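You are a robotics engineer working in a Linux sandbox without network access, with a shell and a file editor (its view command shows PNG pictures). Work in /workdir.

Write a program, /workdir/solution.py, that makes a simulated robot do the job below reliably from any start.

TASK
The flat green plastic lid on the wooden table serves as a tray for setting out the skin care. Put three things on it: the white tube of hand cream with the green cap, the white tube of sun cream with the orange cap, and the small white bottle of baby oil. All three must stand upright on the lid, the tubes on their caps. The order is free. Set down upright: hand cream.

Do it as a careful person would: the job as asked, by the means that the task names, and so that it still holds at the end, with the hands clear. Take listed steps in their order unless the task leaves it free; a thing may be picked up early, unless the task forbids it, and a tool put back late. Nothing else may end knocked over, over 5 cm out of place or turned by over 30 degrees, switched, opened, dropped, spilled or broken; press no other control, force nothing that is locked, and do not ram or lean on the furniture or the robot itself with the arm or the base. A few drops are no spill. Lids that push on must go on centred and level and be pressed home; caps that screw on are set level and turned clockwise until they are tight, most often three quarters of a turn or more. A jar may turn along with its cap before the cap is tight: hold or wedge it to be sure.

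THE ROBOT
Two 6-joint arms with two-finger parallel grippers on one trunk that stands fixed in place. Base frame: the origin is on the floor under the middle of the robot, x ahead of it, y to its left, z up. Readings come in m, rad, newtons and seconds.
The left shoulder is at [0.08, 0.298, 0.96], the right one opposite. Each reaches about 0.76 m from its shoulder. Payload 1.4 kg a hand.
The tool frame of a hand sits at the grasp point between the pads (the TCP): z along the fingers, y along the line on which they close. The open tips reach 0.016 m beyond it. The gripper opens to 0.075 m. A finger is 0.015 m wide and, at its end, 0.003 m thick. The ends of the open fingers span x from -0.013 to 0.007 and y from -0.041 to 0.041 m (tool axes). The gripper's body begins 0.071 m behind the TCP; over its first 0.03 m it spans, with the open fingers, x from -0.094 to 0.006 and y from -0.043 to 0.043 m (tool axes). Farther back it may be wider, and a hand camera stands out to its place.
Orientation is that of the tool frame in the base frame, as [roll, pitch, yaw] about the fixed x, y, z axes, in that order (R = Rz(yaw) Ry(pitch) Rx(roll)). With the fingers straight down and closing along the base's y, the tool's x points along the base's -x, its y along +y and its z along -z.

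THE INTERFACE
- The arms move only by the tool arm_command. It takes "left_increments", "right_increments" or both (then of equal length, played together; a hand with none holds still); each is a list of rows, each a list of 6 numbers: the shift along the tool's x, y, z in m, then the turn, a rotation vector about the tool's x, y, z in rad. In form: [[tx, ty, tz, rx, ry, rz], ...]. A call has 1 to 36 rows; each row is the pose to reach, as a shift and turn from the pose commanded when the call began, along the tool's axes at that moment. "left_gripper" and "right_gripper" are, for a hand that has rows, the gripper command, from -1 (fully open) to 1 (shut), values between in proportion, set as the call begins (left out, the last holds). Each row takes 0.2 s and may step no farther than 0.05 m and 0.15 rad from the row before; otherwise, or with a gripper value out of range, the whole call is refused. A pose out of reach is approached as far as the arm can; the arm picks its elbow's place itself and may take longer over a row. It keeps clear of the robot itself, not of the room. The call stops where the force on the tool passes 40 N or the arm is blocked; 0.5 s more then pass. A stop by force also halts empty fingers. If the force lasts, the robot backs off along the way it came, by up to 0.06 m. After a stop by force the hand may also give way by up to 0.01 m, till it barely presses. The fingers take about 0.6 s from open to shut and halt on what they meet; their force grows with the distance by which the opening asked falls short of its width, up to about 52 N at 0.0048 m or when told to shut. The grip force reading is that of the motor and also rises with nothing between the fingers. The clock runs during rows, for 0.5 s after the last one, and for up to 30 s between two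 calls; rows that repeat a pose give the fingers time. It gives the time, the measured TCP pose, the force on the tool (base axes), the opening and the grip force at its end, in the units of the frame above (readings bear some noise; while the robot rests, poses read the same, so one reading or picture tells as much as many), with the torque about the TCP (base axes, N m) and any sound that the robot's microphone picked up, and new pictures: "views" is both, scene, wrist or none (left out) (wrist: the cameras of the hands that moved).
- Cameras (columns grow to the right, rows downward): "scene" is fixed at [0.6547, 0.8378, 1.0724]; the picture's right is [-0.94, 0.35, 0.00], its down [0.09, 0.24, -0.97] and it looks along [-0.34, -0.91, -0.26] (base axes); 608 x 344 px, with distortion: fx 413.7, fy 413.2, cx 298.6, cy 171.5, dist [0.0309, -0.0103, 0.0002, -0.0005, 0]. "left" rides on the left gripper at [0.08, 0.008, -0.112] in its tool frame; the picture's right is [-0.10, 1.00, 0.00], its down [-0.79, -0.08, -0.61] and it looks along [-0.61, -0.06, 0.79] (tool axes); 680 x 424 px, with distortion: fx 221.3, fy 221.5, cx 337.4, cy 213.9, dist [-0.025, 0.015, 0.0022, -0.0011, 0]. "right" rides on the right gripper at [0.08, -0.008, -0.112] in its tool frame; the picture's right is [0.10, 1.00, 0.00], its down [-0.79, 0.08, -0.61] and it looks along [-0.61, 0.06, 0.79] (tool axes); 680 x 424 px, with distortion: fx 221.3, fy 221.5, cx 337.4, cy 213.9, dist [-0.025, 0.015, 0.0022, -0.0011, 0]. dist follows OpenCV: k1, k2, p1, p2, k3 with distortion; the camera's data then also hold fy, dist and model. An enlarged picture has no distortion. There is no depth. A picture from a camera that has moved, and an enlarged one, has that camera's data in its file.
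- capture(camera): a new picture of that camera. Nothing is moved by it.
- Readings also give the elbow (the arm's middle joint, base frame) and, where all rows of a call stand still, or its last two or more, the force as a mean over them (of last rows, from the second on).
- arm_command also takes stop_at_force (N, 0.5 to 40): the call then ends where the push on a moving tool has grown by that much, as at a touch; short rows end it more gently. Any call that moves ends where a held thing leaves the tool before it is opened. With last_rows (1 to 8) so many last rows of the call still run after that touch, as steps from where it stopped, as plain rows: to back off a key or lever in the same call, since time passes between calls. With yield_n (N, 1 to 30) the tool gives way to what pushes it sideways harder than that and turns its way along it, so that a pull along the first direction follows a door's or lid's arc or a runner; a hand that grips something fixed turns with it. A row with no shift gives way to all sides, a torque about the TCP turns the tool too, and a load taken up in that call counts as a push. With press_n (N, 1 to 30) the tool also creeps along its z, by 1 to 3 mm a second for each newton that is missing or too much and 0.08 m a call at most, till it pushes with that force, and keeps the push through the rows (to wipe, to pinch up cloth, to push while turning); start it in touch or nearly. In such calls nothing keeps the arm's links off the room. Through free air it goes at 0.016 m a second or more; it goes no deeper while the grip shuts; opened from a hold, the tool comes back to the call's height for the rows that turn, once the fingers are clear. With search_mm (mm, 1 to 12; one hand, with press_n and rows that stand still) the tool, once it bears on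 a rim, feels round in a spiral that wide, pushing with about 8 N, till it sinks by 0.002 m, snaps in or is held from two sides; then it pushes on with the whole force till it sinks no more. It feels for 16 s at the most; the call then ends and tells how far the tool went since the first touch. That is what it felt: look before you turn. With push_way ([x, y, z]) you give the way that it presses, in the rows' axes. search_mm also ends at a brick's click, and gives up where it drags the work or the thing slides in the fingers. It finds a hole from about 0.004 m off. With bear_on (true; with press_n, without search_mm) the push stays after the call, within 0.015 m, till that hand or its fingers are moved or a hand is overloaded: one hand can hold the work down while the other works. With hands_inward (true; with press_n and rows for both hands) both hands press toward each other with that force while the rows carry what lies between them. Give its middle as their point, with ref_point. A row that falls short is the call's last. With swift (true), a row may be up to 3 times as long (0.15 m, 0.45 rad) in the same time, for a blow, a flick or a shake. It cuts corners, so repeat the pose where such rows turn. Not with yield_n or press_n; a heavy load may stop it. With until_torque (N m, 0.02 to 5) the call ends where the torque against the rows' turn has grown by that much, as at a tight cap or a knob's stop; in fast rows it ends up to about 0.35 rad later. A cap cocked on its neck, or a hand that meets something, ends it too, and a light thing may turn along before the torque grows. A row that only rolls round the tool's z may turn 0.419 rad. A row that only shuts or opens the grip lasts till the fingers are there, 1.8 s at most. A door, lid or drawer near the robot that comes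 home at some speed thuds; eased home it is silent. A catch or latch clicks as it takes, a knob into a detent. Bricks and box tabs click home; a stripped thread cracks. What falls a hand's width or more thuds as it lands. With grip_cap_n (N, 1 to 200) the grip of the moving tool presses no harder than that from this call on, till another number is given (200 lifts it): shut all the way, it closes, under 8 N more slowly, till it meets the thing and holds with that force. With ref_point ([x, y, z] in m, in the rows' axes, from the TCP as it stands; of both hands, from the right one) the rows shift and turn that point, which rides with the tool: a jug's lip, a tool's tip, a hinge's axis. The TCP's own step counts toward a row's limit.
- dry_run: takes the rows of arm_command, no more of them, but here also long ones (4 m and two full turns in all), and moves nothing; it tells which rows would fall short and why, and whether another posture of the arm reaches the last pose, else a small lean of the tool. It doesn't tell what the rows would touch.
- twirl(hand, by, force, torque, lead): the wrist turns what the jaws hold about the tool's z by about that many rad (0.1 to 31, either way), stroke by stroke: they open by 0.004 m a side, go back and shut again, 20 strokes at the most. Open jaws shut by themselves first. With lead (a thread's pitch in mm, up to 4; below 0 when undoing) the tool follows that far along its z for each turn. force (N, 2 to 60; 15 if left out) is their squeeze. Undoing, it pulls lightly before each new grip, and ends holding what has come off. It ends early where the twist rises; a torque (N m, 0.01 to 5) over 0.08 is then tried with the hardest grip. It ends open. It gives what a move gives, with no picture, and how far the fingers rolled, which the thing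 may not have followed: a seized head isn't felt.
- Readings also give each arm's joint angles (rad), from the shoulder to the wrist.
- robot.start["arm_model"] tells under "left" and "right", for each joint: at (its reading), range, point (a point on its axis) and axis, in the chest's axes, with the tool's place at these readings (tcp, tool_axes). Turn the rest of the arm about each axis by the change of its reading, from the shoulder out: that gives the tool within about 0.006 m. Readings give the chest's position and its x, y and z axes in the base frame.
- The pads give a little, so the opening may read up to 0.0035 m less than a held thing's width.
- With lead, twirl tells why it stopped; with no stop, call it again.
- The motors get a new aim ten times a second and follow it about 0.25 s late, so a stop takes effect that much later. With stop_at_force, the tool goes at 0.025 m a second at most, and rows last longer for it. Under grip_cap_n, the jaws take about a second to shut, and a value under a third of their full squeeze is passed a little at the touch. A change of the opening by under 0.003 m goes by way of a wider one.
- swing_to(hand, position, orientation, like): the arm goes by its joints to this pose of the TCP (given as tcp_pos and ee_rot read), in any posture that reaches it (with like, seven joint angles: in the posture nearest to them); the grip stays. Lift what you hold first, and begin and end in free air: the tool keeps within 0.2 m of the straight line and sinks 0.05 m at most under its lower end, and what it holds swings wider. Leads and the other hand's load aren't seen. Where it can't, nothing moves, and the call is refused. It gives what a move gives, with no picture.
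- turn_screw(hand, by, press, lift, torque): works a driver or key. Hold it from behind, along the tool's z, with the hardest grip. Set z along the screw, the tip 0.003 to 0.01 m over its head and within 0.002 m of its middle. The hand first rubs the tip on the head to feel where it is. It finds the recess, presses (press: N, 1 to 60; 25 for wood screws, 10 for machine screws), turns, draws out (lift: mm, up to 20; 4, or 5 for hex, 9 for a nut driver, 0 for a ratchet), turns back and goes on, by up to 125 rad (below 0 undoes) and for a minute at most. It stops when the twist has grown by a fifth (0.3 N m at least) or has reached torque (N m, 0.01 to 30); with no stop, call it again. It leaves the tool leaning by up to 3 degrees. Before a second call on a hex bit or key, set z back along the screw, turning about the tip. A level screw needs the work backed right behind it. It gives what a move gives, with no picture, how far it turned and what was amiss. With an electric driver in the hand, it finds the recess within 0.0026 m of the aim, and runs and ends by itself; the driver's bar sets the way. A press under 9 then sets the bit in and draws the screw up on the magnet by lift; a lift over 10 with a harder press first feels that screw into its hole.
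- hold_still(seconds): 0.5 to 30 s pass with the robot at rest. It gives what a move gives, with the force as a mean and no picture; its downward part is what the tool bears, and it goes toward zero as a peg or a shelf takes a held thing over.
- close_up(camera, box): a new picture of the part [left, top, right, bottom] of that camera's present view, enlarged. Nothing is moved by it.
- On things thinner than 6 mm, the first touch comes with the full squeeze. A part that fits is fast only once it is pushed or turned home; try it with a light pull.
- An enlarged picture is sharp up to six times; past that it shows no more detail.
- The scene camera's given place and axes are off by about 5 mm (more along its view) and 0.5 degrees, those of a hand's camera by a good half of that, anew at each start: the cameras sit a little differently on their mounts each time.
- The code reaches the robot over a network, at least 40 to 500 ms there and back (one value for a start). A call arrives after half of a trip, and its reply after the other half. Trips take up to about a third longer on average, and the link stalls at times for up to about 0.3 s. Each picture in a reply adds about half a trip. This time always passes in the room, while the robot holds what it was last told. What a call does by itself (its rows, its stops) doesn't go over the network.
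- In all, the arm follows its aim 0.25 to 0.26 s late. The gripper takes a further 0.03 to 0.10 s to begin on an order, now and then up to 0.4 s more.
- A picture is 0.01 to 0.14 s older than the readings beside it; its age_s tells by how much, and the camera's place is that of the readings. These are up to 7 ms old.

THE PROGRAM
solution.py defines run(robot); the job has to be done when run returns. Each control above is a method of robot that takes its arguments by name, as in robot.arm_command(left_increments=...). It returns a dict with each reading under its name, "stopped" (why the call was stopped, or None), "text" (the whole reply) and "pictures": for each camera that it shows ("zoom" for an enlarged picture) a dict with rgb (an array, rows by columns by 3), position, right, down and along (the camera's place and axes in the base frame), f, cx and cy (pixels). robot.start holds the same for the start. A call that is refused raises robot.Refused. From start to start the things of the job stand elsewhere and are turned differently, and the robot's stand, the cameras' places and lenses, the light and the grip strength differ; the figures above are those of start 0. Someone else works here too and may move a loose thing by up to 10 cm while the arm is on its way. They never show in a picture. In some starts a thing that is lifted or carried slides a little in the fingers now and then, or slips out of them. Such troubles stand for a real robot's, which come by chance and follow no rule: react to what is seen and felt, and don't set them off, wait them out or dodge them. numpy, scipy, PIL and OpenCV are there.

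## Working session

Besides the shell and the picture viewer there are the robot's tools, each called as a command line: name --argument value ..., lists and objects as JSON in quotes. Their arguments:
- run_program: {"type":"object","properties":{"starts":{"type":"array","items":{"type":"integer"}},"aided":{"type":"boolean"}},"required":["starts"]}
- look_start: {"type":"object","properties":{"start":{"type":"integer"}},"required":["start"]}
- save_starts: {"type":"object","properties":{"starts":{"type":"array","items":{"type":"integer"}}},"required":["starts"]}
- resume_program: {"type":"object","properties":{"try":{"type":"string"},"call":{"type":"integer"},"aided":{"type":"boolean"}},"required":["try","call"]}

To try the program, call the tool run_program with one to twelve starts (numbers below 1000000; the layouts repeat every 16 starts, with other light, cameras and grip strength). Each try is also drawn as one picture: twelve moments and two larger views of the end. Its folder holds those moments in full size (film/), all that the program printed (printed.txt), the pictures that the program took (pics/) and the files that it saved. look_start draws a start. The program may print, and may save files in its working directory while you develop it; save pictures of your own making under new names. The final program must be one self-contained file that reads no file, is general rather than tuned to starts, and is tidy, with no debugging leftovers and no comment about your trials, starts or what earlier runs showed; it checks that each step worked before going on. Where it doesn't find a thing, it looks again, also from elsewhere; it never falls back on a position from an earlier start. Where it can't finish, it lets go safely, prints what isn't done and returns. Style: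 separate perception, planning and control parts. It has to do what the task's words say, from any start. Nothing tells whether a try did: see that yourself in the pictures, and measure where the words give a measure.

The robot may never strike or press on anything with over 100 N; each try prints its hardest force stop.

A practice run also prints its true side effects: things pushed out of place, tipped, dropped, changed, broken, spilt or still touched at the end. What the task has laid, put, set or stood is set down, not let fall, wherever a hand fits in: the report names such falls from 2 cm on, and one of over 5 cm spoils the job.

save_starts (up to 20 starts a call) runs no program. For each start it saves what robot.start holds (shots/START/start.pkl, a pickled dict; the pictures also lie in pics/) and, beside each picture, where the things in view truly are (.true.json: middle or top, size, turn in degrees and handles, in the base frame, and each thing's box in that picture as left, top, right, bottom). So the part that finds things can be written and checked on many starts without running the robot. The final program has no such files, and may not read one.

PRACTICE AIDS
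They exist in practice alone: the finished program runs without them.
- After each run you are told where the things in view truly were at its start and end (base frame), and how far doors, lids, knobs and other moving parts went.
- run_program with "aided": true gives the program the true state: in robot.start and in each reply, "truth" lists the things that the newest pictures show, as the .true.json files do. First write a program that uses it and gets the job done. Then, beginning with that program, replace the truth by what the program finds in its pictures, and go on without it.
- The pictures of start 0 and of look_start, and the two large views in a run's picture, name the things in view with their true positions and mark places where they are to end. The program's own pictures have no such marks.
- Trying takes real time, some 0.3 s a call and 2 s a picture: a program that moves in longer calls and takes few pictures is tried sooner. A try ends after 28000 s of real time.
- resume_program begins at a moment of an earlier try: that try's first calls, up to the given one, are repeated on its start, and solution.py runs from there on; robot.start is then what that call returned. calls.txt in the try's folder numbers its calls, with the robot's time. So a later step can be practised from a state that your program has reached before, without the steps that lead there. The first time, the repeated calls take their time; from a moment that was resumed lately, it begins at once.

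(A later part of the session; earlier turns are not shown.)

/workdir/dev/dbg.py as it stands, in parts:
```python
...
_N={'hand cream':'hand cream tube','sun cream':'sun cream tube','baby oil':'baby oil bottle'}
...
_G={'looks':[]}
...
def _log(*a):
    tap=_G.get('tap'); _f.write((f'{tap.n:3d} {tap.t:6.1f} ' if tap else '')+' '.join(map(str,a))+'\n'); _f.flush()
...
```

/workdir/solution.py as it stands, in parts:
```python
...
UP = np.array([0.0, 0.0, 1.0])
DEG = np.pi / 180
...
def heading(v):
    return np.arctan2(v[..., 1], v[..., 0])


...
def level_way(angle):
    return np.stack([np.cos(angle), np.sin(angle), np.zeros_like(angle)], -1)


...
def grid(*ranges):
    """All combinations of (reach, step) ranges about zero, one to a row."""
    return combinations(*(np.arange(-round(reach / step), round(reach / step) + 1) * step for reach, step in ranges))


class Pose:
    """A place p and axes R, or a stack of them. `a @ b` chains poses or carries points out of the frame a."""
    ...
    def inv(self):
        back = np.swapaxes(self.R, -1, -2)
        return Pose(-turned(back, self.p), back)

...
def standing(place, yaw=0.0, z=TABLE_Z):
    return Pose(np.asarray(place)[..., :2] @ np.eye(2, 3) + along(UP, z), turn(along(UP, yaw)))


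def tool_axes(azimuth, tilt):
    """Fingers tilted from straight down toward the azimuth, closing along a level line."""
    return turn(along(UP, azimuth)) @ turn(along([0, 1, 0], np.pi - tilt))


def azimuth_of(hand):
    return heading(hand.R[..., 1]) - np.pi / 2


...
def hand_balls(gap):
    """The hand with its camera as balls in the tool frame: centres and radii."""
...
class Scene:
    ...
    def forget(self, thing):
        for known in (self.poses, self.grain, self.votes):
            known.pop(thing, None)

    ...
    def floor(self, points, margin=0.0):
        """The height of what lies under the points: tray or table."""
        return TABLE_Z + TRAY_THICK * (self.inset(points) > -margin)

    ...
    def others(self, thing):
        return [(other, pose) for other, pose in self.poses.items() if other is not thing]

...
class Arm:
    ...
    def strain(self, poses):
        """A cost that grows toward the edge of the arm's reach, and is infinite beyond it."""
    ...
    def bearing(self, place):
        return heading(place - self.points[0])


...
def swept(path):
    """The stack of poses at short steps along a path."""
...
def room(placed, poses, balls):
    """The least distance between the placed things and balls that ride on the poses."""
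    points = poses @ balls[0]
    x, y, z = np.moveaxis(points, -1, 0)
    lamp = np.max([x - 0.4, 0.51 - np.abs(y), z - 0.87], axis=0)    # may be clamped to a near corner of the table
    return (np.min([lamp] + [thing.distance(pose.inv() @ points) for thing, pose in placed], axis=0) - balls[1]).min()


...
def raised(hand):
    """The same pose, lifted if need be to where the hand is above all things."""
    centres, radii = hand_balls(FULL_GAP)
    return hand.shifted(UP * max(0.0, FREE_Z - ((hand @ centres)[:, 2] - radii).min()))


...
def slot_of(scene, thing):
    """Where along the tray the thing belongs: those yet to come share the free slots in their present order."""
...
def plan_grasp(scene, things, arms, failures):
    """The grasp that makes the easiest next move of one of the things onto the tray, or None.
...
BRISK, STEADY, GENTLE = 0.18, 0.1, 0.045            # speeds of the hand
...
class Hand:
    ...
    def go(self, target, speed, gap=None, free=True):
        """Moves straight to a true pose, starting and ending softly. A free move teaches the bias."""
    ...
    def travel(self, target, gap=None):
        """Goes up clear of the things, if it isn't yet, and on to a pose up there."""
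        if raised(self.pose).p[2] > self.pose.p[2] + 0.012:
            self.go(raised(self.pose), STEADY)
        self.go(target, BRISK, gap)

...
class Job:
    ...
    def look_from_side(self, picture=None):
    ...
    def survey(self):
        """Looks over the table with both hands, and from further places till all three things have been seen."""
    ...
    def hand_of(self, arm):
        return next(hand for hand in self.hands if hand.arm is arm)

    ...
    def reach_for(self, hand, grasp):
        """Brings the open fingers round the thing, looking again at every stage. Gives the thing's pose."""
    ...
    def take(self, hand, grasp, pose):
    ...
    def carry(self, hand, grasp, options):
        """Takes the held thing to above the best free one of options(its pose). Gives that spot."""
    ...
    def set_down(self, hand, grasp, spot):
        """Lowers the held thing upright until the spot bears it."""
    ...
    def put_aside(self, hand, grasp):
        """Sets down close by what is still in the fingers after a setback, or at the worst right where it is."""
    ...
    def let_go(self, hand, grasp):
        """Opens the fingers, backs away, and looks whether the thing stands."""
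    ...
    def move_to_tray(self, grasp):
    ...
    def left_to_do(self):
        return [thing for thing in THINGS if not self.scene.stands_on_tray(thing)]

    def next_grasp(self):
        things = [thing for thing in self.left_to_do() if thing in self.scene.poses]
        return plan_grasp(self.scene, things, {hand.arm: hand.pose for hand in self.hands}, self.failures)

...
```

View /workdir/dev/z.png

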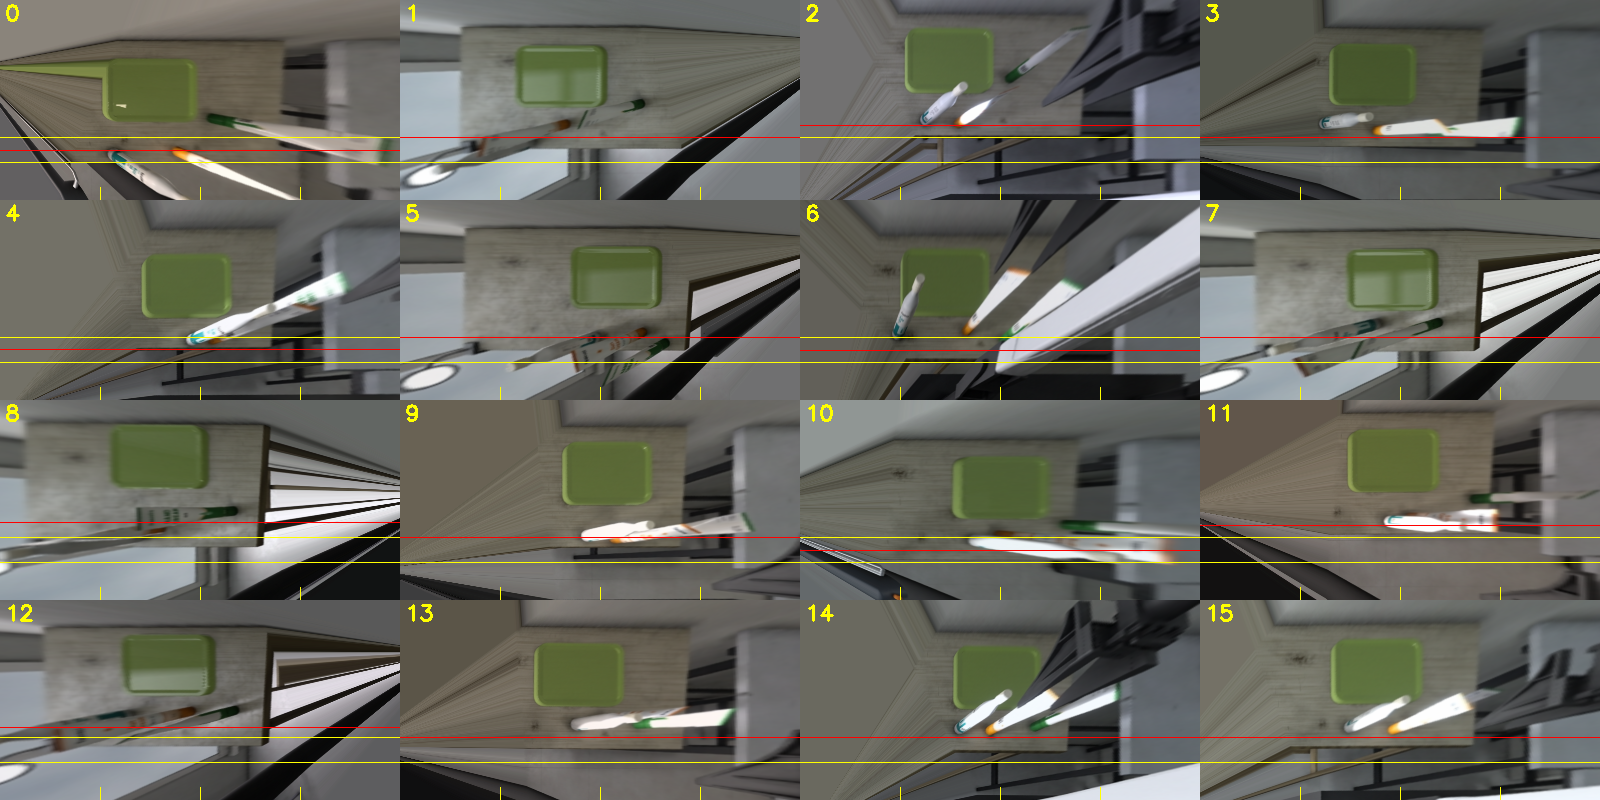

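```bash
cd /workdir; mkdir -p dev/src_v2; cp src/*.py dev/src_v2/; cat > dev/topple.py <<'EOF'


# ---------------------------------------------------------------- DEV ONLY: first knock one thing over near the tray's edge
ONLY_LOOK=False
def _topple(job):
    rng=np.random.default_rng(int(abs(job.robot.start['pictures']['scene']['f']*1000+job.robot.start['pictures']['left']['cx']*77))); S=job.scene
    job.look_from_side(job.robot.start['pictures']['scene']); job.survey()
    for _ in range(rng.choice([0,0,1,2])):
        try: job.move_to_tray(job.next_grasp())
        except Setback: pass
    g=job.next_grasp() if rng.random()<0.4 else plan_grasp(S,[rng.choice(job.left_to_do())],{h.arm:h.pose for h in job.hands},[])
    g=g or job.next_grasp(); hand=job.hand_of(g.arm); th=g.thing; slot=slot_of(S,th)
    want=-0.1215+rng.choice([-0.05,-0.035,0.02,0.035,0.05])
    def options(pose):
        y,a=grid((0.12,0.02),(40*DEG,20*DEG)).T; P=S.tray@np.c_[np.full(len(y),want),y,0*y]
        spots=standing(P,g.arm.bearing(P)+a-azimuth_of(g.hold),S.floor(P)); return 12*np.abs(y-slot)+a**2+g.arm.strain(spots@g.hold),spots
    pose=job.reach_for(hand,g)
    try: job.take(hand,g,pose); job.set_down(hand,g,job.carry(hand,g,options))
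    except Setback: job.put_aside(hand,g)
    try: job.let_go(hand,g)
    except Setback: return
    p=S.poses[th].p
    for k in range(200):
        d=level_way(rng.uniform(-np.pi,np.pi)); R=tool_axes(hand.arm.bearing(p),30*DEG)
        a,b=Pose(p+0.112*UP-0.055*d,R),Pose(p+0.112*UP+0.035*d,R)
        fall=np.linspace(p,p+0.15*d,6)+0.02*UP
        if room(S.others(th),swept([raised(a),a,b,raised(b)]),hand_balls(0.0))>0.01 and room([(th,S.poses[th])],swept([raised(a),a]),hand_balls(0.0))>0.004 and np.isfinite(hand.arm.strain(swept([a,b]))).all() and room(S.others(th),Pose(),(fall,0.03))>0.005 and (S.tray.inv()@fall[-1])[0]>-0.235: break
    _log('PUSH',th.name,'heading',heading(d)/DEG,'from',want)
    hand.travel(raised(a),0.0); hand.go(a,STEADY); hand.go(b,GENTLE); hand.go(raised(b),STEADY); S.forget(th)
    _log('TOPPLED',_G['tap'].truth[_N[th.name]])
_job_run=Job.run
def _run2(job):
    _topple(job); job.failures.clear()
    if ONLY_LOOK: job.survey(); _log('FINAL',_G['tap'].truth); return
    _job_run(job)
Job.run=_run2
EOF
cat > dev/build.sh <<'EOF'
#!/bin/sh
# build.sh [final|topple|shove]
cd /workdir
if [ "$1" = final ]; then cat src/*.py > solution.py; elif [ -n "$1" ]; then cat src/*.py dev/dbg.py dev/$1.py > solution.py; else cat src/*.py dev/dbg.py > solution.py; fi
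python3 -m py_compile solution.py && rm -rf __pycache__ && wc -l solution.py
EOF
dev/build.sh topple; sed -i 's/^ONLY_LOOK=False/ONLY_LOOK=True/' solution.py
```

```text
1465 solution.py
```

run_program --starts '[0,1,2,3,4,5,6,7,9,10]' --aided true

```text
start 0: the program ran to its end; ended at 207 s after 120 calls; force stops 0; side effects: cream tube tipped; picture: runs/012_start0/film.png
truly, at the start (base frame, m): hand cream tube middle [0.489, -0.029, 0.822], turned -13.0 degrees; green box lid middle [0.6, 0.228, 0.759], turned -90.0 degrees; sun cream tube middle [0.358, 0.105, 0.822], turned 57.0 degrees; baby oil bottle middle [0.346, 0.356, 0.818], turned -167.0 degrees; lid middle [0.346, 0.356, 0.879], turned -167.0 degrees; clamp light button middle [0.253, 0.573, 0.846], slid to -0.0 (shut 0.0, open 0.003)
truly, at the end (base frame, m): hand cream tube middle [0.598, 0.123, 0.835], turned -19.0 degrees; green box lid middle [0.6, 0.228, 0.759], turned -90.0 degrees; sun cream tube middle [0.499, 0.127, 0.778], turned -12.0 degrees; baby oil bottle middle [0.598, 0.334, 0.832], turned 160.0 degrees; clamp light button middle [0.253, 0.573, 0.846], slid to -0.0 (shut 0.0, open 0.003); lid middle [0.598, 0.334, 0.893], turned 160.0 degrees
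truly, parts that move: clamp light button slides from 0 (shut) to 3 (open) mm: -0 at the start, -0 to -0 on the way, -0 at the end
Not done: the sun cream doesn't stand on the tray.

start 1: the program ran to its end; ended at 79 s after 46 calls; force stops 0; side effects: none; picture: runs/012_start1/film.png
truly, at the start (base frame, m): hand cream tube middle [0.539, -0.168, 0.822], turned 155.0 degrees; green box lid middle [0.65, 0.133, 0.759], turned -90.0 degrees; sun cream tube middle [0.459, 0.127, 0.822], turned 167.0 degrees; baby oil bottle middle [0.388, 0.264, 0.818], turned -134.0 degrees; lid middle [0.388, 0.264, 0.879], turned -134.0 degrees; clamp light button middle [0.303, 0.523, 0.846], slid to -0.0 (shut 0.0, open 0.003)
truly, at the end (base frame, m): hand cream tube middle [0.539, -0.168, 0.822], turned 155.0 degrees; green box lid middle [0.65, 0.133, 0.759], turned -90.0 degrees; sun cream tube middle [0.573, 0.133, 0.835], turned -173.0 degrees; baby oil bottle middle [0.388, 0.264, 0.818], turned -134.0 degrees; lid middle [0.388, 0.264, 0.879], turned -134.0 degrees
truly, parts that move: clamp light button slides from 0 (shut) to 3 (open) mm: -0 at the start, -0 to -0 on the way, -0 at the end
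Not done: the hand cream doesn't stand on the tray.
Not done: the baby oil doesn't stand on the tray.

start 2: the program crashed; ended at 97 s after 59 calls; force stops 0; side effects: none; picture: runs/012_start2/film.png
truly, at the start (base frame, m): hand cream tube middle [0.639, -0.046, 0.822], turned 99.0 degrees; green box lid middle [0.7, 0.205, 0.759], turned -90.0 degrees; sun cream tube middle [0.459, 0.159, 0.822], turned -69.0 degrees; baby oil bottle middle [0.472, 0.291, 0.818], turned 129.0 degrees; lid middle [0.472, 0.291, 0.879], turned 129.0 degrees; clamp light button middle [0.353, 0.523, 0.846], slid to -0.0 (shut 0.0, open 0.003)
truly, at the end (base frame, m): hand cream tube middle [0.639, -0.046, 0.822], turned 99.0 degrees; green box lid middle [0.7, 0.205, 0.759], turned -90.0 degrees; sun cream tube middle [0.459, 0.159, 0.822], turned -69.0 degrees; baby oil bottle middle [0.638, 0.304, 0.832], turned 159.0 degrees; lid middle [0.638, 0.304, 0.893], turned 159.0 degrees
truly, parts that move: clamp light button slides from 0 (shut) to 3 (open) mm: -0 at the start, -0 to -0 on the way, -0 at the end
Traceback (most recent call last):
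  File "solution.py", line 1426, in run
    try: _run(tap)
         ~~~~^^^^^
  File "solution.py", line 1337, in run
    job.run()
    ~~~~~~~^^
  File "solution.py", line 1462, in _run2
    _topple(job); job.failures.clear()
    ~~~~~~~^^^^^
  File "solution.py", line 1458, in _topple
    hand.travel(raised(a),0.0); hand.go(a,STEADY); hand.go(b,GENTLE); hand.go(raised(b),STEADY); S.forget(th)
    ~~~~~~~~~~~^^^^^^^^^^^^^^^
  File "solution.py", line 1094, in travel
    self.go(target, BRISK, gap)
    ~~~~~~~^^^^^^^^^^^^^^^^^^^^
  File "solution.py", line 1374, in new
    out=old(*a,**k)
  File "solution.py", line 1078, in go
    self.send([origin.nudged(step * share) for share in shares[calls == call]], gap)
    ~~~~~~~~~^^^^^^^^^^^^^^^^^^^^^^^^^^^^^^^^^^^^^^^^^^^^^^^^^^^^^^^^^^^^^^^^^^^^^^^
  File "solution.py", line 1061, in send
    raise Setback(f"the {self.side} hand fell short: {reply['stopped'] or 'out of reach'}")
<run_path>.Setback: the left hand fell short: out of reach

start 3: the program ran to its end; ended at 136 s after 64 calls; force stops 0; side effects: nail remover tipped; picture: runs/012_start3/film.png
truly, at the start (base frame, m): hand cream tube middle [0.424, -0.137, 0.822], turned -15.0 degrees; green box lid middle [0.65, 0.113, 0.759], turned -90.0 degrees; sun cream tube middle [0.427, 0.083, 0.822], turned 50.0 degrees; baby oil bottle middle [0.454, 0.3, 0.818], turned 116.0 degrees; lid middle [0.454, 0.3, 0.879], turned 116.0 degrees; clamp light button middle [0.303, 0.523, 0.846], slid to -0.0 (shut 0.0, open 0.003)
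truly, at the end (base frame, m): hand cream tube middle [0.424, -0.137, 0.822], turned -15.0 degrees; green box lid middle [0.65, 0.113, 0.759], turned -90.0 degrees; sun cream tube middle [0.427, 0.083, 0.822], turned 50.0 degrees; baby oil bottle middle [0.471, 0.275, 0.776], turned -170.0 degrees; clamp light button middle [0.303, 0.523, 0.846], slid to -0.0 (shut 0.0, open 0.003); lid middle [0.465, 0.336, 0.776], turned -170.0 degrees
truly, parts that move: clamp light button slides from 0 (shut) to 3 (open) mm: -0 at the start, -0 to -0 on the way, -0 at the end
Not done: the hand cream doesn't stand on the tray.
Not done: the sun cream doesn't stand on the tray.
Not done: the baby oil doesn't stand on the tray.

start 4: the program crashed; ended at 74 s after 38 calls; force stops 0; side effects: none; picture: runs/012_start4/film.png
truly, at the start (base frame, m): hand cream tube middle [0.455, -0.144, 0.822], turned -153.0 degrees; green box lid middle [0.604, 0.07, 0.759], turned -90.0 degrees; sun cream tube middle [0.393, -0.046, 0.822], turned 75.0 degrees; baby oil bottle middle [0.392, 0.04, 0.818], turned -130.0 degrees; lid middle [0.392, 0.04, 0.879], turned -130.0 degrees
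truly, at the end (base frame, m): hand cream tube middle [0.455, -0.144, 0.822], turned -153.0 degrees; green box lid middle [0.604, 0.07, 0.759], turned -90.0 degrees; sun cream tube middle [0.443, 0.159, 0.822], turned 37.0 degrees; baby oil bottle middle [0.392, 0.04, 0.818], turned -130.0 degrees; lid middle [0.392, 0.04, 0.879], turned -130.0 degrees; clamp light button middle [0.303, 0.573, 0.846], slid to -0.0 (shut 0.0, open 0.003)
truly, parts that move: clamp light button slides from 0 (shut) to 3 (open) mm: -0 at the start, -0 to -0 on the way, -0 at the end
Traceback (most recent call last):
  File "solution.py", line 1426, in run
    try: _run(tap)
         ~~~~^^^^^
  File "solution.py", line 1337, in run
    job.run()
    ~~~~~~~^^
  File "solution.py", line 1462, in _run2
    _topple(job); job.failures.clear()
    ~~~~~~~^^^^^
  File "solution.py", line 1458, in _topple
    hand.travel(raised(a),0.0); hand.go(a,STEADY); hand.go(b,GENTLE); hand.go(raised(b),STEADY); S.forget(th)
    ~~~~~~~~~~~^^^^^^^^^^^^^^^
  File "solution.py", line 1094, in travel
    self.go(target, BRISK, gap)
    ~~~~~~~^^^^^^^^^^^^^^^^^^^^
  File "solution.py", line 1374, in new
    out=old(*a,**k)
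  File "solution.py", line 1078, in go
    self.send([origin.nudged(step * share) for share in shares[calls == call]], gap)
    ~~~~~~~~~^^^^^^^^^^^^^^^^^^^^^^^^^^^^^^^^^^^^^^^^^^^^^^^^^^^^^^^^^^^^^^^^^^^^^^^
  File "solution.py", line 1061, in send
    raise Setback(f"the {self.side} hand fell short: {reply['stopped'] or 'out of reach'}")
<run_path>.Setback: the right hand fell short: out of reach

start 5: the program crashed; ended at 116 s after 62 calls; force stops 0; side effects: none; picture: runs/012_start5/film.png
truly, at the start (base frame, m): hand cream tube middle [0.39, -0.255, 0.822], turned -24.0 degrees; green box lid middle [0.65, -0.071, 0.759], turned -90.0 degrees; sun cream tube middle [0.432, -0.164, 0.822], turned 15.0 degrees; baby oil bottle middle [0.414, 0.021, 0.818], turned -71.0 degrees; lid middle [0.414, 0.021, 0.879], turned -71.0 degrees
truly, at the end (base frame, m): hand cream tube middle [0.635, -0.175, 0.835], turned 6.0 degrees; green box lid middle [0.65, -0.071, 0.759], turned -90.0 degrees; sun cream tube middle [0.574, -0.063, 0.835], turned 28.0 degrees; baby oil bottle middle [0.414, 0.021, 0.818], turned -71.0 degrees; lid middle [0.414, 0.021, 0.879], turned -71.0 degrees
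truly, parts that move: clamp light button slides from 0 (shut) to 3 (open) mm: -0 at the start, -0 to -0 on the way, -0 at the end
Traceback (most recent call last):
  File "solution.py", line 1426, in run
    try: _run(tap)
         ~~~~^^^^^
  File "solution.py", line 1337, in run
    job.run()
    ~~~~~~~^^
  File "solution.py", line 1462, in _run2
    _topple(job); job.failures.clear()
    ~~~~~~~^^^^^
  File "solution.py", line 1458, in _topple
    hand.travel(raised(a),0.0); hand.go(a,STEADY); hand.go(b,GENTLE); hand.go(raised(b),STEADY); S.forget(th)
                                                                      ~~~~~~~^^^^^^^^^^^^^^^^^^
  File "solution.py", line 1374, in new
    out=old(*a,**k)
  File "solution.py", line 1078, in go
    self.send([origin.nudged(step * share) for share in shares[calls == call]], gap)
    ~~~~~~~~~^^^^^^^^^^^^^^^^^^^^^^^^^^^^^^^^^^^^^^^^^^^^^^^^^^^^^^^^^^^^^^^^^^^^^^^
  File "solution.py", line 1061, in send
    raise Setback(f"the {self.side} hand fell short: {reply['stopped'] or 'out of reach'}")
<run_path>.Setback: the right hand fell short: out of reach

start 6: the program ran to its end; ended at 88 s after 43 calls; force stops 0; side effects: none; picture: runs/012_start6/film.png
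truly, at the start (base frame, m): hand cream tube middle [0.386, -0.015, 0.822], turned 66.0 degrees; green box lid middle [0.6, 0.232, 0.759], turned -90.0 degrees; sun cream tube middle [0.422, 0.136, 0.822], turned 76.0 degrees; baby oil bottle middle [0.406, 0.411, 0.818], turned -108.0 degrees; lid middle [0.406, 0.411, 0.879], turned -108.0 degrees
truly, at the end (base frame, m): hand cream tube middle [0.386, -0.015, 0.822], turned 66.0 degrees; green box lid middle [0.6, 0.232, 0.759], turned -90.0 degrees; sun cream tube middle [0.525, 0.24, 0.835], turned -167.0 degrees; baby oil bottle middle [0.406, 0.411, 0.818], turned -108.0 degrees; lid middle [0.406, 0.411, 0.879], turned -108.0 degrees
Not done: the hand cream doesn't stand on the tray.
Not done: the baby oil doesn't stand on the tray.

start 7: the program crashed; ended at 64 s after 35 calls; force stops 0; side effects: none; picture: runs/012_start7/film.png
truly, at the start (base frame, m): hand cream tube middle [0.476, -0.141, 0.822], turned 150.0 degrees; green box lid middle [0.65, 0.027, 0.759], turned -90.0 degrees; sun cream tube middle [0.43, 0.017, 0.822], turned -147.0 degrees; baby oil bottle middle [0.473, 0.105, 0.818], turned 14.0 degrees; lid middle [0.473, 0.105, 0.879], turned 14.0 degrees; clamp light button middle [0.303, 0.573, 0.846], slid to -0.0 (shut 0.0, open 0.003)
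truly, at the end (base frame, m): hand cream tube middle [0.476, -0.141, 0.822], turned 150.0 degrees; green box lid middle [0.65, 0.027, 0.759], turned -90.0 degrees; sun cream tube middle [0.57, 0.032, 0.835], turned -149.0 degrees; baby oil bottle middle [0.473, 0.105, 0.818], turned 14.0 degrees; lid middle [0.473, 0.105, 0.879], turned 14.0 degrees
truly, parts that move: clamp light button slides from 0 (shut) to 3 (open) mm: -0 at the start, -0 to -0 on the way, -0 at the end
Traceback (most recent call last):
  File "solution.py", line 1426, in run
    try: _run(tap)
         ~~~~^^^^^
  File "solution.py", line 1337, in run
    job.run()
    ~~~~~~~^^
  File "solution.py", line 1462, in _run2
    _topple(job); job.failures.clear()
    ~~~~~~~^^^^^
  File "solution.py", line 1458, in _topple
    hand.travel(raised(a),0.0); hand.go(a,STEADY); hand.go(b,GENTLE); hand.go(raised(b),STEADY); S.forget(th)
    ~~~~~~~~~~~^^^^^^^^^^^^^^^
  File "solution.py", line 1094, in travel
    self.go(target, BRISK, gap)
    ~~~~~~~^^^^^^^^^^^^^^^^^^^^
  File "solution.py", line 1374, in new
    out=old(*a,**k)
  File "solution.py", line 1078, in go
    self.send([origin.nudged(step * share) for share in shares[calls == call]], gap)
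    ~~~~~~~~~^^^^^^^^^^^^^^^^^^^^^^^^^^^^^^^^^^^^^^^^^^^^^^^^^^^^^^^^^^^^^^^^^^^^^^^
  File "solution.py", line 1061, in send
    raise Setback(f"the {self.side} hand fell short: {reply['stopped'] or 'out of reach'}")
<run_path>.Setback: the right hand fell short: out of reach

start 9: the program ran to its end; ended at 125 s after 63 calls; force stops 0; side effects: cream tube tipped; picture: runs/012_start9/film.png
truly, at the start (base frame, m): hand cream tube middle [0.413, -0.227, 0.822], turned 27.0 degrees; green box lid middle [0.65, -0.023, 0.759], turned -90.0 degrees; sun cream tube middle [0.394, -0.064, 0.822], turned -116.0 degrees; baby oil bottle middle [0.406, 0.051, 0.818], turned -3.0 degrees; lid middle [0.406, 0.051, 0.879], turned -3.0 degrees
truly, at the end (base frame, m): hand cream tube middle [0.413, -0.227, 0.822], turned 27.0 degrees; green box lid middle [0.65, -0.023, 0.759], turned -90.0 degrees; sun cream tube middle [0.474, 0.092, 0.765], turned -157.0 degrees; baby oil bottle middle [0.406, 0.051, 0.818], turned -3.0 degrees; lid middle [0.406, 0.051, 0.879], turned -3.0 degrees
truly, parts that move: clamp light button slides from 0 (shut) to 3 (open) mm: -0 at the start, -0 to -0 on the way, -0 at the end
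Not done: the hand cream doesn't stand on the tray.
Not done: the sun cream doesn't stand on the tray.
Not done: the baby oil doesn't stand on the tray.

start 10: the program crashed; ended at 56 s after 32 calls; force stops 0; side effects: none; picture: runs/012_start10/film.png
truly, at the start (base frame, m): hand cream tube middle [0.456, -0.26, 0.822], turned -60.0 degrees; green box lid middle [0.6, 0.02, 0.759], turned -90.0 degrees; sun cream tube middle [0.413, 0.003, 0.822], turned -178.0 degrees; baby oil bottle middle [0.393, 0.104, 0.818], turned -17.0 degrees; lid middle [0.393, 0.104, 0.879], turned -17.0 degrees
truly, at the end (base frame, m): hand cream tube middle [0.456, -0.26, 0.822], turned -60.0 degrees; green box lid middle [0.6, 0.02, 0.759], turned -90.0 degrees; sun cream tube middle [0.522, 0.027, 0.835], turned -152.0 degrees; baby oil bottle middle [0.393, 0.104, 0.818], turned -17.0 degrees; lid middle [0.393, 0.104, 0.879], turned -17.0 degrees; clamp light button middle [0.253, 0.573, 0.846], slid to -0.0 (shut 0.0, open 0.003)
truly, parts that move: clamp light button slides from 0 (shut) to 3 (open) mm: -0 at the start, -0 to -0 on the way, -0 at the end
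Traceback (most recent call last):
  File "solution.py", line 1426, in run
    try: _run(tap)
         ~~~~^^^^^
  File "solution.py", line 1337, in run
    job.run()
    ~~~~~~~^^
  File "solution.py", line 1462, in _run2
    _topple(job); job.failures.clear()
    ~~~~~~~^^^^^
  File "solution.py", line 1458, in _topple
    hand.travel(raised(a),0.0); hand.go(a,STEADY); hand.go(b,GENTLE); hand.go(raised(b),STEADY); S.forget(th)
    ~~~~~~~~~~~^^^^^^^^^^^^^^^
  File "solution.py", line 1094, in travel
    self.go(target, BRISK, gap)
    ~~~~~~~^^^^^^^^^^^^^^^^^^^^
  File "solution.py", line 1374, in new
    out=old(*a,**k)
  File "solution.py", line 1078, in go
    self.send([origin.nudged(step * share) for share in shares[calls == call]], gap)
    ~~~~~~~~~^^^^^^^^^^^^^^^^^^^^^^^^^^^^^^^^^^^^^^^^^^^^^^^^^^^^^^^^^^^^^^^^^^^^^^^
  File "solution.py", line 1061, in send
    raise Setback(f"the {self.side} hand fell short: {reply['stopped'] or 'out of reach'}")
<run_path>.Setback: the right hand fell short: out of reach
```

```bash
cd /workdir && wc -l src/*.py dev/*.py && cat dev/build.sh && cat src/1_models.py
```

```text
   269 src/1_models.py
   411 src/2_perception.py
   299 src/3_planning.py
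   360 src/4_control.py
    51 dev/bench.py
    20 dev/case.py
    40 dev/col.py
    90 dev/dbg.py
    19 dev/e1.py
     7 dev/e2.py
    28 dev/e3.py
    29 dev/e4.py
    18 dev/fs.py
    22 dev/held.py
    50 dev/kin.py
    38 dev/lib.py
    51 dev/lib2.py
    20 dev/lie0.py
    31 dev/load.py
    34 dev/looks.py
    13 dev/mont.py
   157 dev/per0.py
    22 dev/shape.py
    14 dev/sheet.py
    12 dev/summ.py
    19 dev/t1.py
    27 dev/t2.py
    13 dev/t3.py
    13 dev/tab0.py
    36 dev/topple.py
    19 dev/unwrap.py
    21 dev/yaw0.py
    18 dev/yaw1.py
  2271 total
#!/bin/sh
# build.sh [final|topple|shove]
cd /workdir
if [ "$1" = final ]; then cat src/*.py > solution.py; elif [ -n "$1" ]; then cat src/*.py dev/dbg.py dev/$1.py > solution.py; else cat src/*.py dev/dbg.py > solution.py; fi
python3 -m py_compile solution.py && rm -rf __pycache__ && wc -l solution.py
"""Stand the hand cream, the sun cream and the baby oil upright on the green lid (the tray).

Perception fits the outlines of known shapes to the pictures. The tray's outline tells where a
hand's camera truly is, which corrects the arm's soft joints. Planning picks the thing, arm,
grasp and spot that leave the most room. Control looks again before and after every step.
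"""
from contextlib import suppress
from dataclasses import dataclass
from functools import cache, partial

import cv2
import numpy as np
from scipy.spatial.transform import Rotation

# ======================================================================================
# Geometry and models (metres and radians)
# ======================================================================================

UP = np.array([0.0, 0.0, 1.0])
DEG = np.pi / 180
TABLE_Z = 0.752                         # height of the table top
TRAY_HALF = np.array([0.1215, 0.1695])
TRAY_THICK = 0.013
TALLEST = 0.14 + TRAY_THICK             # top of a tube that stands on the tray
FULL_GAP = 0.075


def unit(v):
    return v / np.maximum(np.linalg.norm(v, axis=-1, keepdims=True), 1e-12)


def dot(a, b):
    return (a * b).sum(-1)


def turn(rotvec):
    return Rotation.from_rotvec(np.reshape(rotvec, (-1, 3))).as_matrix().reshape(np.shape(rotvec) + (3,))


def turn_of(matrix):
    return cv2.Rodrigues(np.ascontiguousarray(matrix, float))[0][:, 0]


def turned(R, v):
    return (R @ v[..., None])[..., 0]


def wrap(angle, period=2 * np.pi):
    return (angle + period / 2) % period - period / 2


def heading(v):
    return np.arctan2(v[..., 1], v[..., 0])


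def along(way, amounts):
    return np.asarray(amounts)[..., None] * way


def level_way(angle):
    return np.stack([np.cos(angle), np.sin(angle), np.zeros_like(angle)], -1)


def ramp(x, low, high):
    return np.clip((x - low) / (high - low), 0, 1)


def combinations(*ranges):
    return np.stack(np.meshgrid(*ranges, indexing="ij"), -1).reshape(-1, len(ranges))


def grid(*ranges):
    """All combinations of (reach, step) ranges about zero, one to a row."""
    return combinations(*(np.arange(-round(reach / step), round(reach / step) + 1) * step for reach, step in ranges))


class Pose:
    """A place p and axes R, or a stack of them. `a @ b` chains poses or carries points out of the frame a."""

    def __init__(self, p=(0, 0, 0), R=np.eye(3)):
        self.p, self.R = np.asarray(p, float), np.asarray(R, float)

    def __matmul__(self, other):
        if isinstance(other, Pose):
            return Pose(turned(self.R, other.p) + self.p, self.R @ other.R)
        points = np.asarray(other) @ np.swapaxes(self.R, -1, -2)
        return points + (self.p[..., None, :] if np.ndim(other) > 1 else self.p)

    def __getitem__(self, index):
        return Pose(self.p[index], self.R[index])

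    def inv(self):
        back = np.swapaxes(self.R, -1, -2)
        return Pose(-turned(back, self.p), back)

    def shifted(self, shift):
        return Pose(self.p + shift, self.R)

    def nudged(self, step):
        """Shifted by step[:3] and turned about its own origin by step[3:]."""
        return Pose(self.p + step[..., :3], turn(step[..., 3:]) @ self.R)

    def minus(self, other):
        return np.concatenate([self.p - other.p, turn_of(self.R @ other.R.T)])

    @property
    def lean(self):
        return np.arccos(np.clip(self.R[2, 2], -1, 1))


def standing(place, yaw=0.0, z=TABLE_Z):
    return Pose(np.asarray(place)[..., :2] @ np.eye(2, 3) + along(UP, z), turn(along(UP, yaw)))


def tool_axes(azimuth, tilt):
    """Fingers tilted from straight down toward the azimuth, closing along a level line."""
    return turn(along(UP, azimuth)) @ turn(along([0, 1, 0], np.pi - tilt))


def azimuth_of(hand):
    return heading(hand.R[..., 1]) - np.pi / 2


class Shape:
    """A surface given as a stack of rings of points."""

    def __init__(self, rings):
        self.rings = rings
        rise = unit(np.diff(rings, axis=0))
        rise = np.concatenate([rise[:1], rise[:-1] + rise[1:], rise[-1:]])
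        self.normals = unit(np.cross(np.roll(rings, -1, 1) - np.roll(rings, 1, 1), rise))

    def rim(self, eye):
        """Points, with their normals, where sight lines from the eye graze the surface."""
        facing = dot(self.normals, unit(eye - self.rings))
        both = np.concatenate([self.rings, self.normals], -1)
        found = []
        for f, g, a, b in ((facing[:-1], facing[1:], both[:-1], both[1:]),
                           (facing, np.roll(facing, 1, 1), both, np.roll(both, 1, 1))):
            flips = f * g < 0
            share = (f[flips] / (f[flips] - g[flips]))[:, None]
            found.append(a[flips] * (1 - share) + b[flips] * share)
        found = np.concatenate(found)
        return found[:, :3], unit(found[:, 3:])


@dataclass(eq=False)
class Thing:
    """One of the three things. Its frame is under its foot: z up its axis, x along its width."""
    name: str
    colour: str             # of the cap or label that tells it from the others
    z: np.ndarray           # heights of its oval sections,
    wide: np.ndarray        # their half widths
    deep: np.ndarray        # and half depths
    band: tuple             # heights at which it bears that colour

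    def __post_init__(self):
        t = np.arange(48) * 2 * np.pi / 48
        self.shape = Shape(np.stack([np.outer(self.wide, np.cos(t)), np.outer(self.deep, np.sin(t)),
                                     np.outer(self.z, np.ones(48))], -1))
        self.height, self.radius = self.z[-1], self.deep.max()
        self.is_tube = self.wide[-1] > 2 * self.deep[-1]
        self.coarse_rings = self.shape.rings[np.r_[1:len(self.z) - 2:4, -2], ::4]
        self.skin = self.coarse_rings.reshape(-1, 3)

    def distance(self, points):
        """About how far points, given in the thing's frame, lie outside it."""
        z = np.clip(points[..., 2], 0, self.height)
        wide = np.interp(z, self.z[3:], self.wide[3:])
        deep = np.interp(z, self.z[3:], self.deep[3:])
        radial = np.hypot(np.maximum(np.abs(points[..., 0]) - (wide - deep), 0), points[..., 1]) - deep
        beyond = np.abs(points[..., 2] - z)
        return np.where(beyond > 0, np.hypot(np.maximum(radial, 0), beyond), radial)


def make_tube(name, colour):
    z = np.r_[0, 0.0001, 0.0015, np.linspace(0.004, 0.137, 39), 0.1395, 0.14, 0.14001]
    flat = ramp(z, 0.033, 0.133)
    flat = flat * flat * (3 - 2 * flat)
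    radius = np.interp(z, [0, 0.0001, 0.0015, 0.022, 0.025], [0.016, 0.018, 0.0192, 0.0192, 0.02])
    wide, deep = radius + 0.011 * flat, radius - 0.0192 * flat
    wide[-2:], deep[-2:] = (0.0305, 0.03), (0.0005, 0.0001)
    return Thing(name, colour, z, wide, deep, (0.005, 0.016))


def make_bottle(name, colour):
    heights, radii = np.array([
        [0, 0.1, 1.5, 5, 88, 93, 98, 108, 112, 117.5, 118, 134.5, 136, 136.01],
        [16, 19.5, 22.3, 24, 24, 23, 20.5, 13.5, 11.6, 11.6, 13.7, 13.7, 12.2, 9]]) / 1000
    z = np.unique(np.r_[heights, np.arange(0.0083, 0.134, 0.0035)])
    radius = np.interp(z, heights, radii)
    return Thing(name, colour, z, radius, radius, (0.018, 0.023))


def make_tray():
    corner, edge, outward = 0.04, [], []
    centres = (TRAY_HALF - corner) * [(1, 1), (-1, 1), (-1, -1), (1, -1)]
    for k, (centre, following) in enumerate(zip(centres, np.roll(centres, -1, 0))):
        arc = [level_way(a)[:2] for a in (np.linspace(0, 1, 10) + k) * np.pi / 2]
        side = np.linspace(centre, following, int(np.linalg.norm(following - centre) / 0.006))[1:-1]
        edge += [centre + corner * n for n in arc] + list(side + corner * arc[-1])
        outward += arc + [arc[-1]] * len(side)
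    edge, outward = np.array(edge), np.array(outward)
    section = np.array([(4, 0), (0.5, 0), (0, 1), (0, 8), (1.5, 11.5), (5, 13), (12, 13)]) / 1000
    return Shape(np.array([np.c_[edge - inset * outward, np.full(len(edge), z)] for inset, z in section]))


THINGS = (make_tube("hand cream", "green"), make_tube("sun cream", "orange"), make_bottle("baby oil", "teal"))
TRAY = make_tray()

# Sections of a finger in the tool frame: z, least x, greatest x, thickness.
FINGER = np.array([(16, -9, 4, 2), (0, -17, 6, 7), (-16, -24, 6, 12), (-34, -42, 6, 19),
                   (-46, -62, 6, 25), (-55, -94, 6, 29), (-68, -94, 6, 33)]) / 1000
CAMERA_BODY = np.array([0.088, 0.0, -0.12])


def finger_rings(side, gap):
    return np.array([[(x, side * (gap / 2 + y), z) for x, y in ((x0, 0), (x1, 0), (x1, thick), (x0, thick))]
                     for z, x0, x1, thick in FINGER])


def palm_rings():
    return np.array([[(x, y, z) for x, y in ((-0.094, -half), (x1, -half), (x1, half), (-0.094, half))]
                     for z, x1, half in ((-0.063, 0.008, 0.05), (-0.095, 0.008, 0.05), (-0.24, -0.01, 0.03))])


@cache
def hand_balls(gap):
    """The hand with its camera as balls in the tool frame: centres and radii."""
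    fingers = np.concatenate([finger_rings(side, gap) for side in (-1, 1)])
    points = np.concatenate([fingers, (fingers + np.roll(fingers, 1, 1)) / 2]).reshape(-1, 3)
    palm = [(x, y, -0.063) for x in np.linspace(-0.094, 0.006, 6) for y in np.linspace(-0.045, 0.045, 7)]
    stalk = np.linspace([0.0, 0.0, -0.122], CAMERA_BODY, 6)
    wrist = [(-0.043, 0, z) for z in (-0.11, -0.15, -0.19, -0.24)]
    radii = np.r_[np.zeros(len(points) + len(palm)), np.full(5, 0.01), 0.022, np.full(4, 0.045)]
    return np.concatenate([points, palm, stalk, wrist]), radii


class Scene:
    """What is known: the tray's pose and those of the things that have been seen at rest."""

    def __init__(self, tray=None, poses=()):
        self.tray, self.poses = tray, dict(poses)
        self.grain = {}     # of the view that each pose comes from
        self.votes = {}     # of all views so far, for each way in which a tube may face
        self.held = None

    def forget(self, thing):
        for known in (self.poses, self.grain, self.votes):
            known.pop(thing, None)

    def inset(self, points):
        """How far points lie inside the tray's edge, seen from above."""
        return (TRAY_HALF - np.abs(self.tray.inv() @ points)[..., :2]).min(-1)

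    def floor(self, points, margin=0.0):
        """The height of what lies under the points: tray or table."""
        return TABLE_Z + TRAY_THICK * (self.inset(points) > -margin)

    def at_rest(self, pose):
        """The nearest pose in which a thing stands on what is under it."""
        return standing(pose.p, heading(pose.R[:, 0]), self.floor(pose.p))

    def others(self, thing):
        return [(other, pose) for other, pose in self.poses.items() if other is not thing]

    def stands_on_tray(self, thing):
        pose = self.poses.get(thing)
        return pose is not None and pose.lean < 10 * DEG and self.inset(pose.p) > 0.035
```

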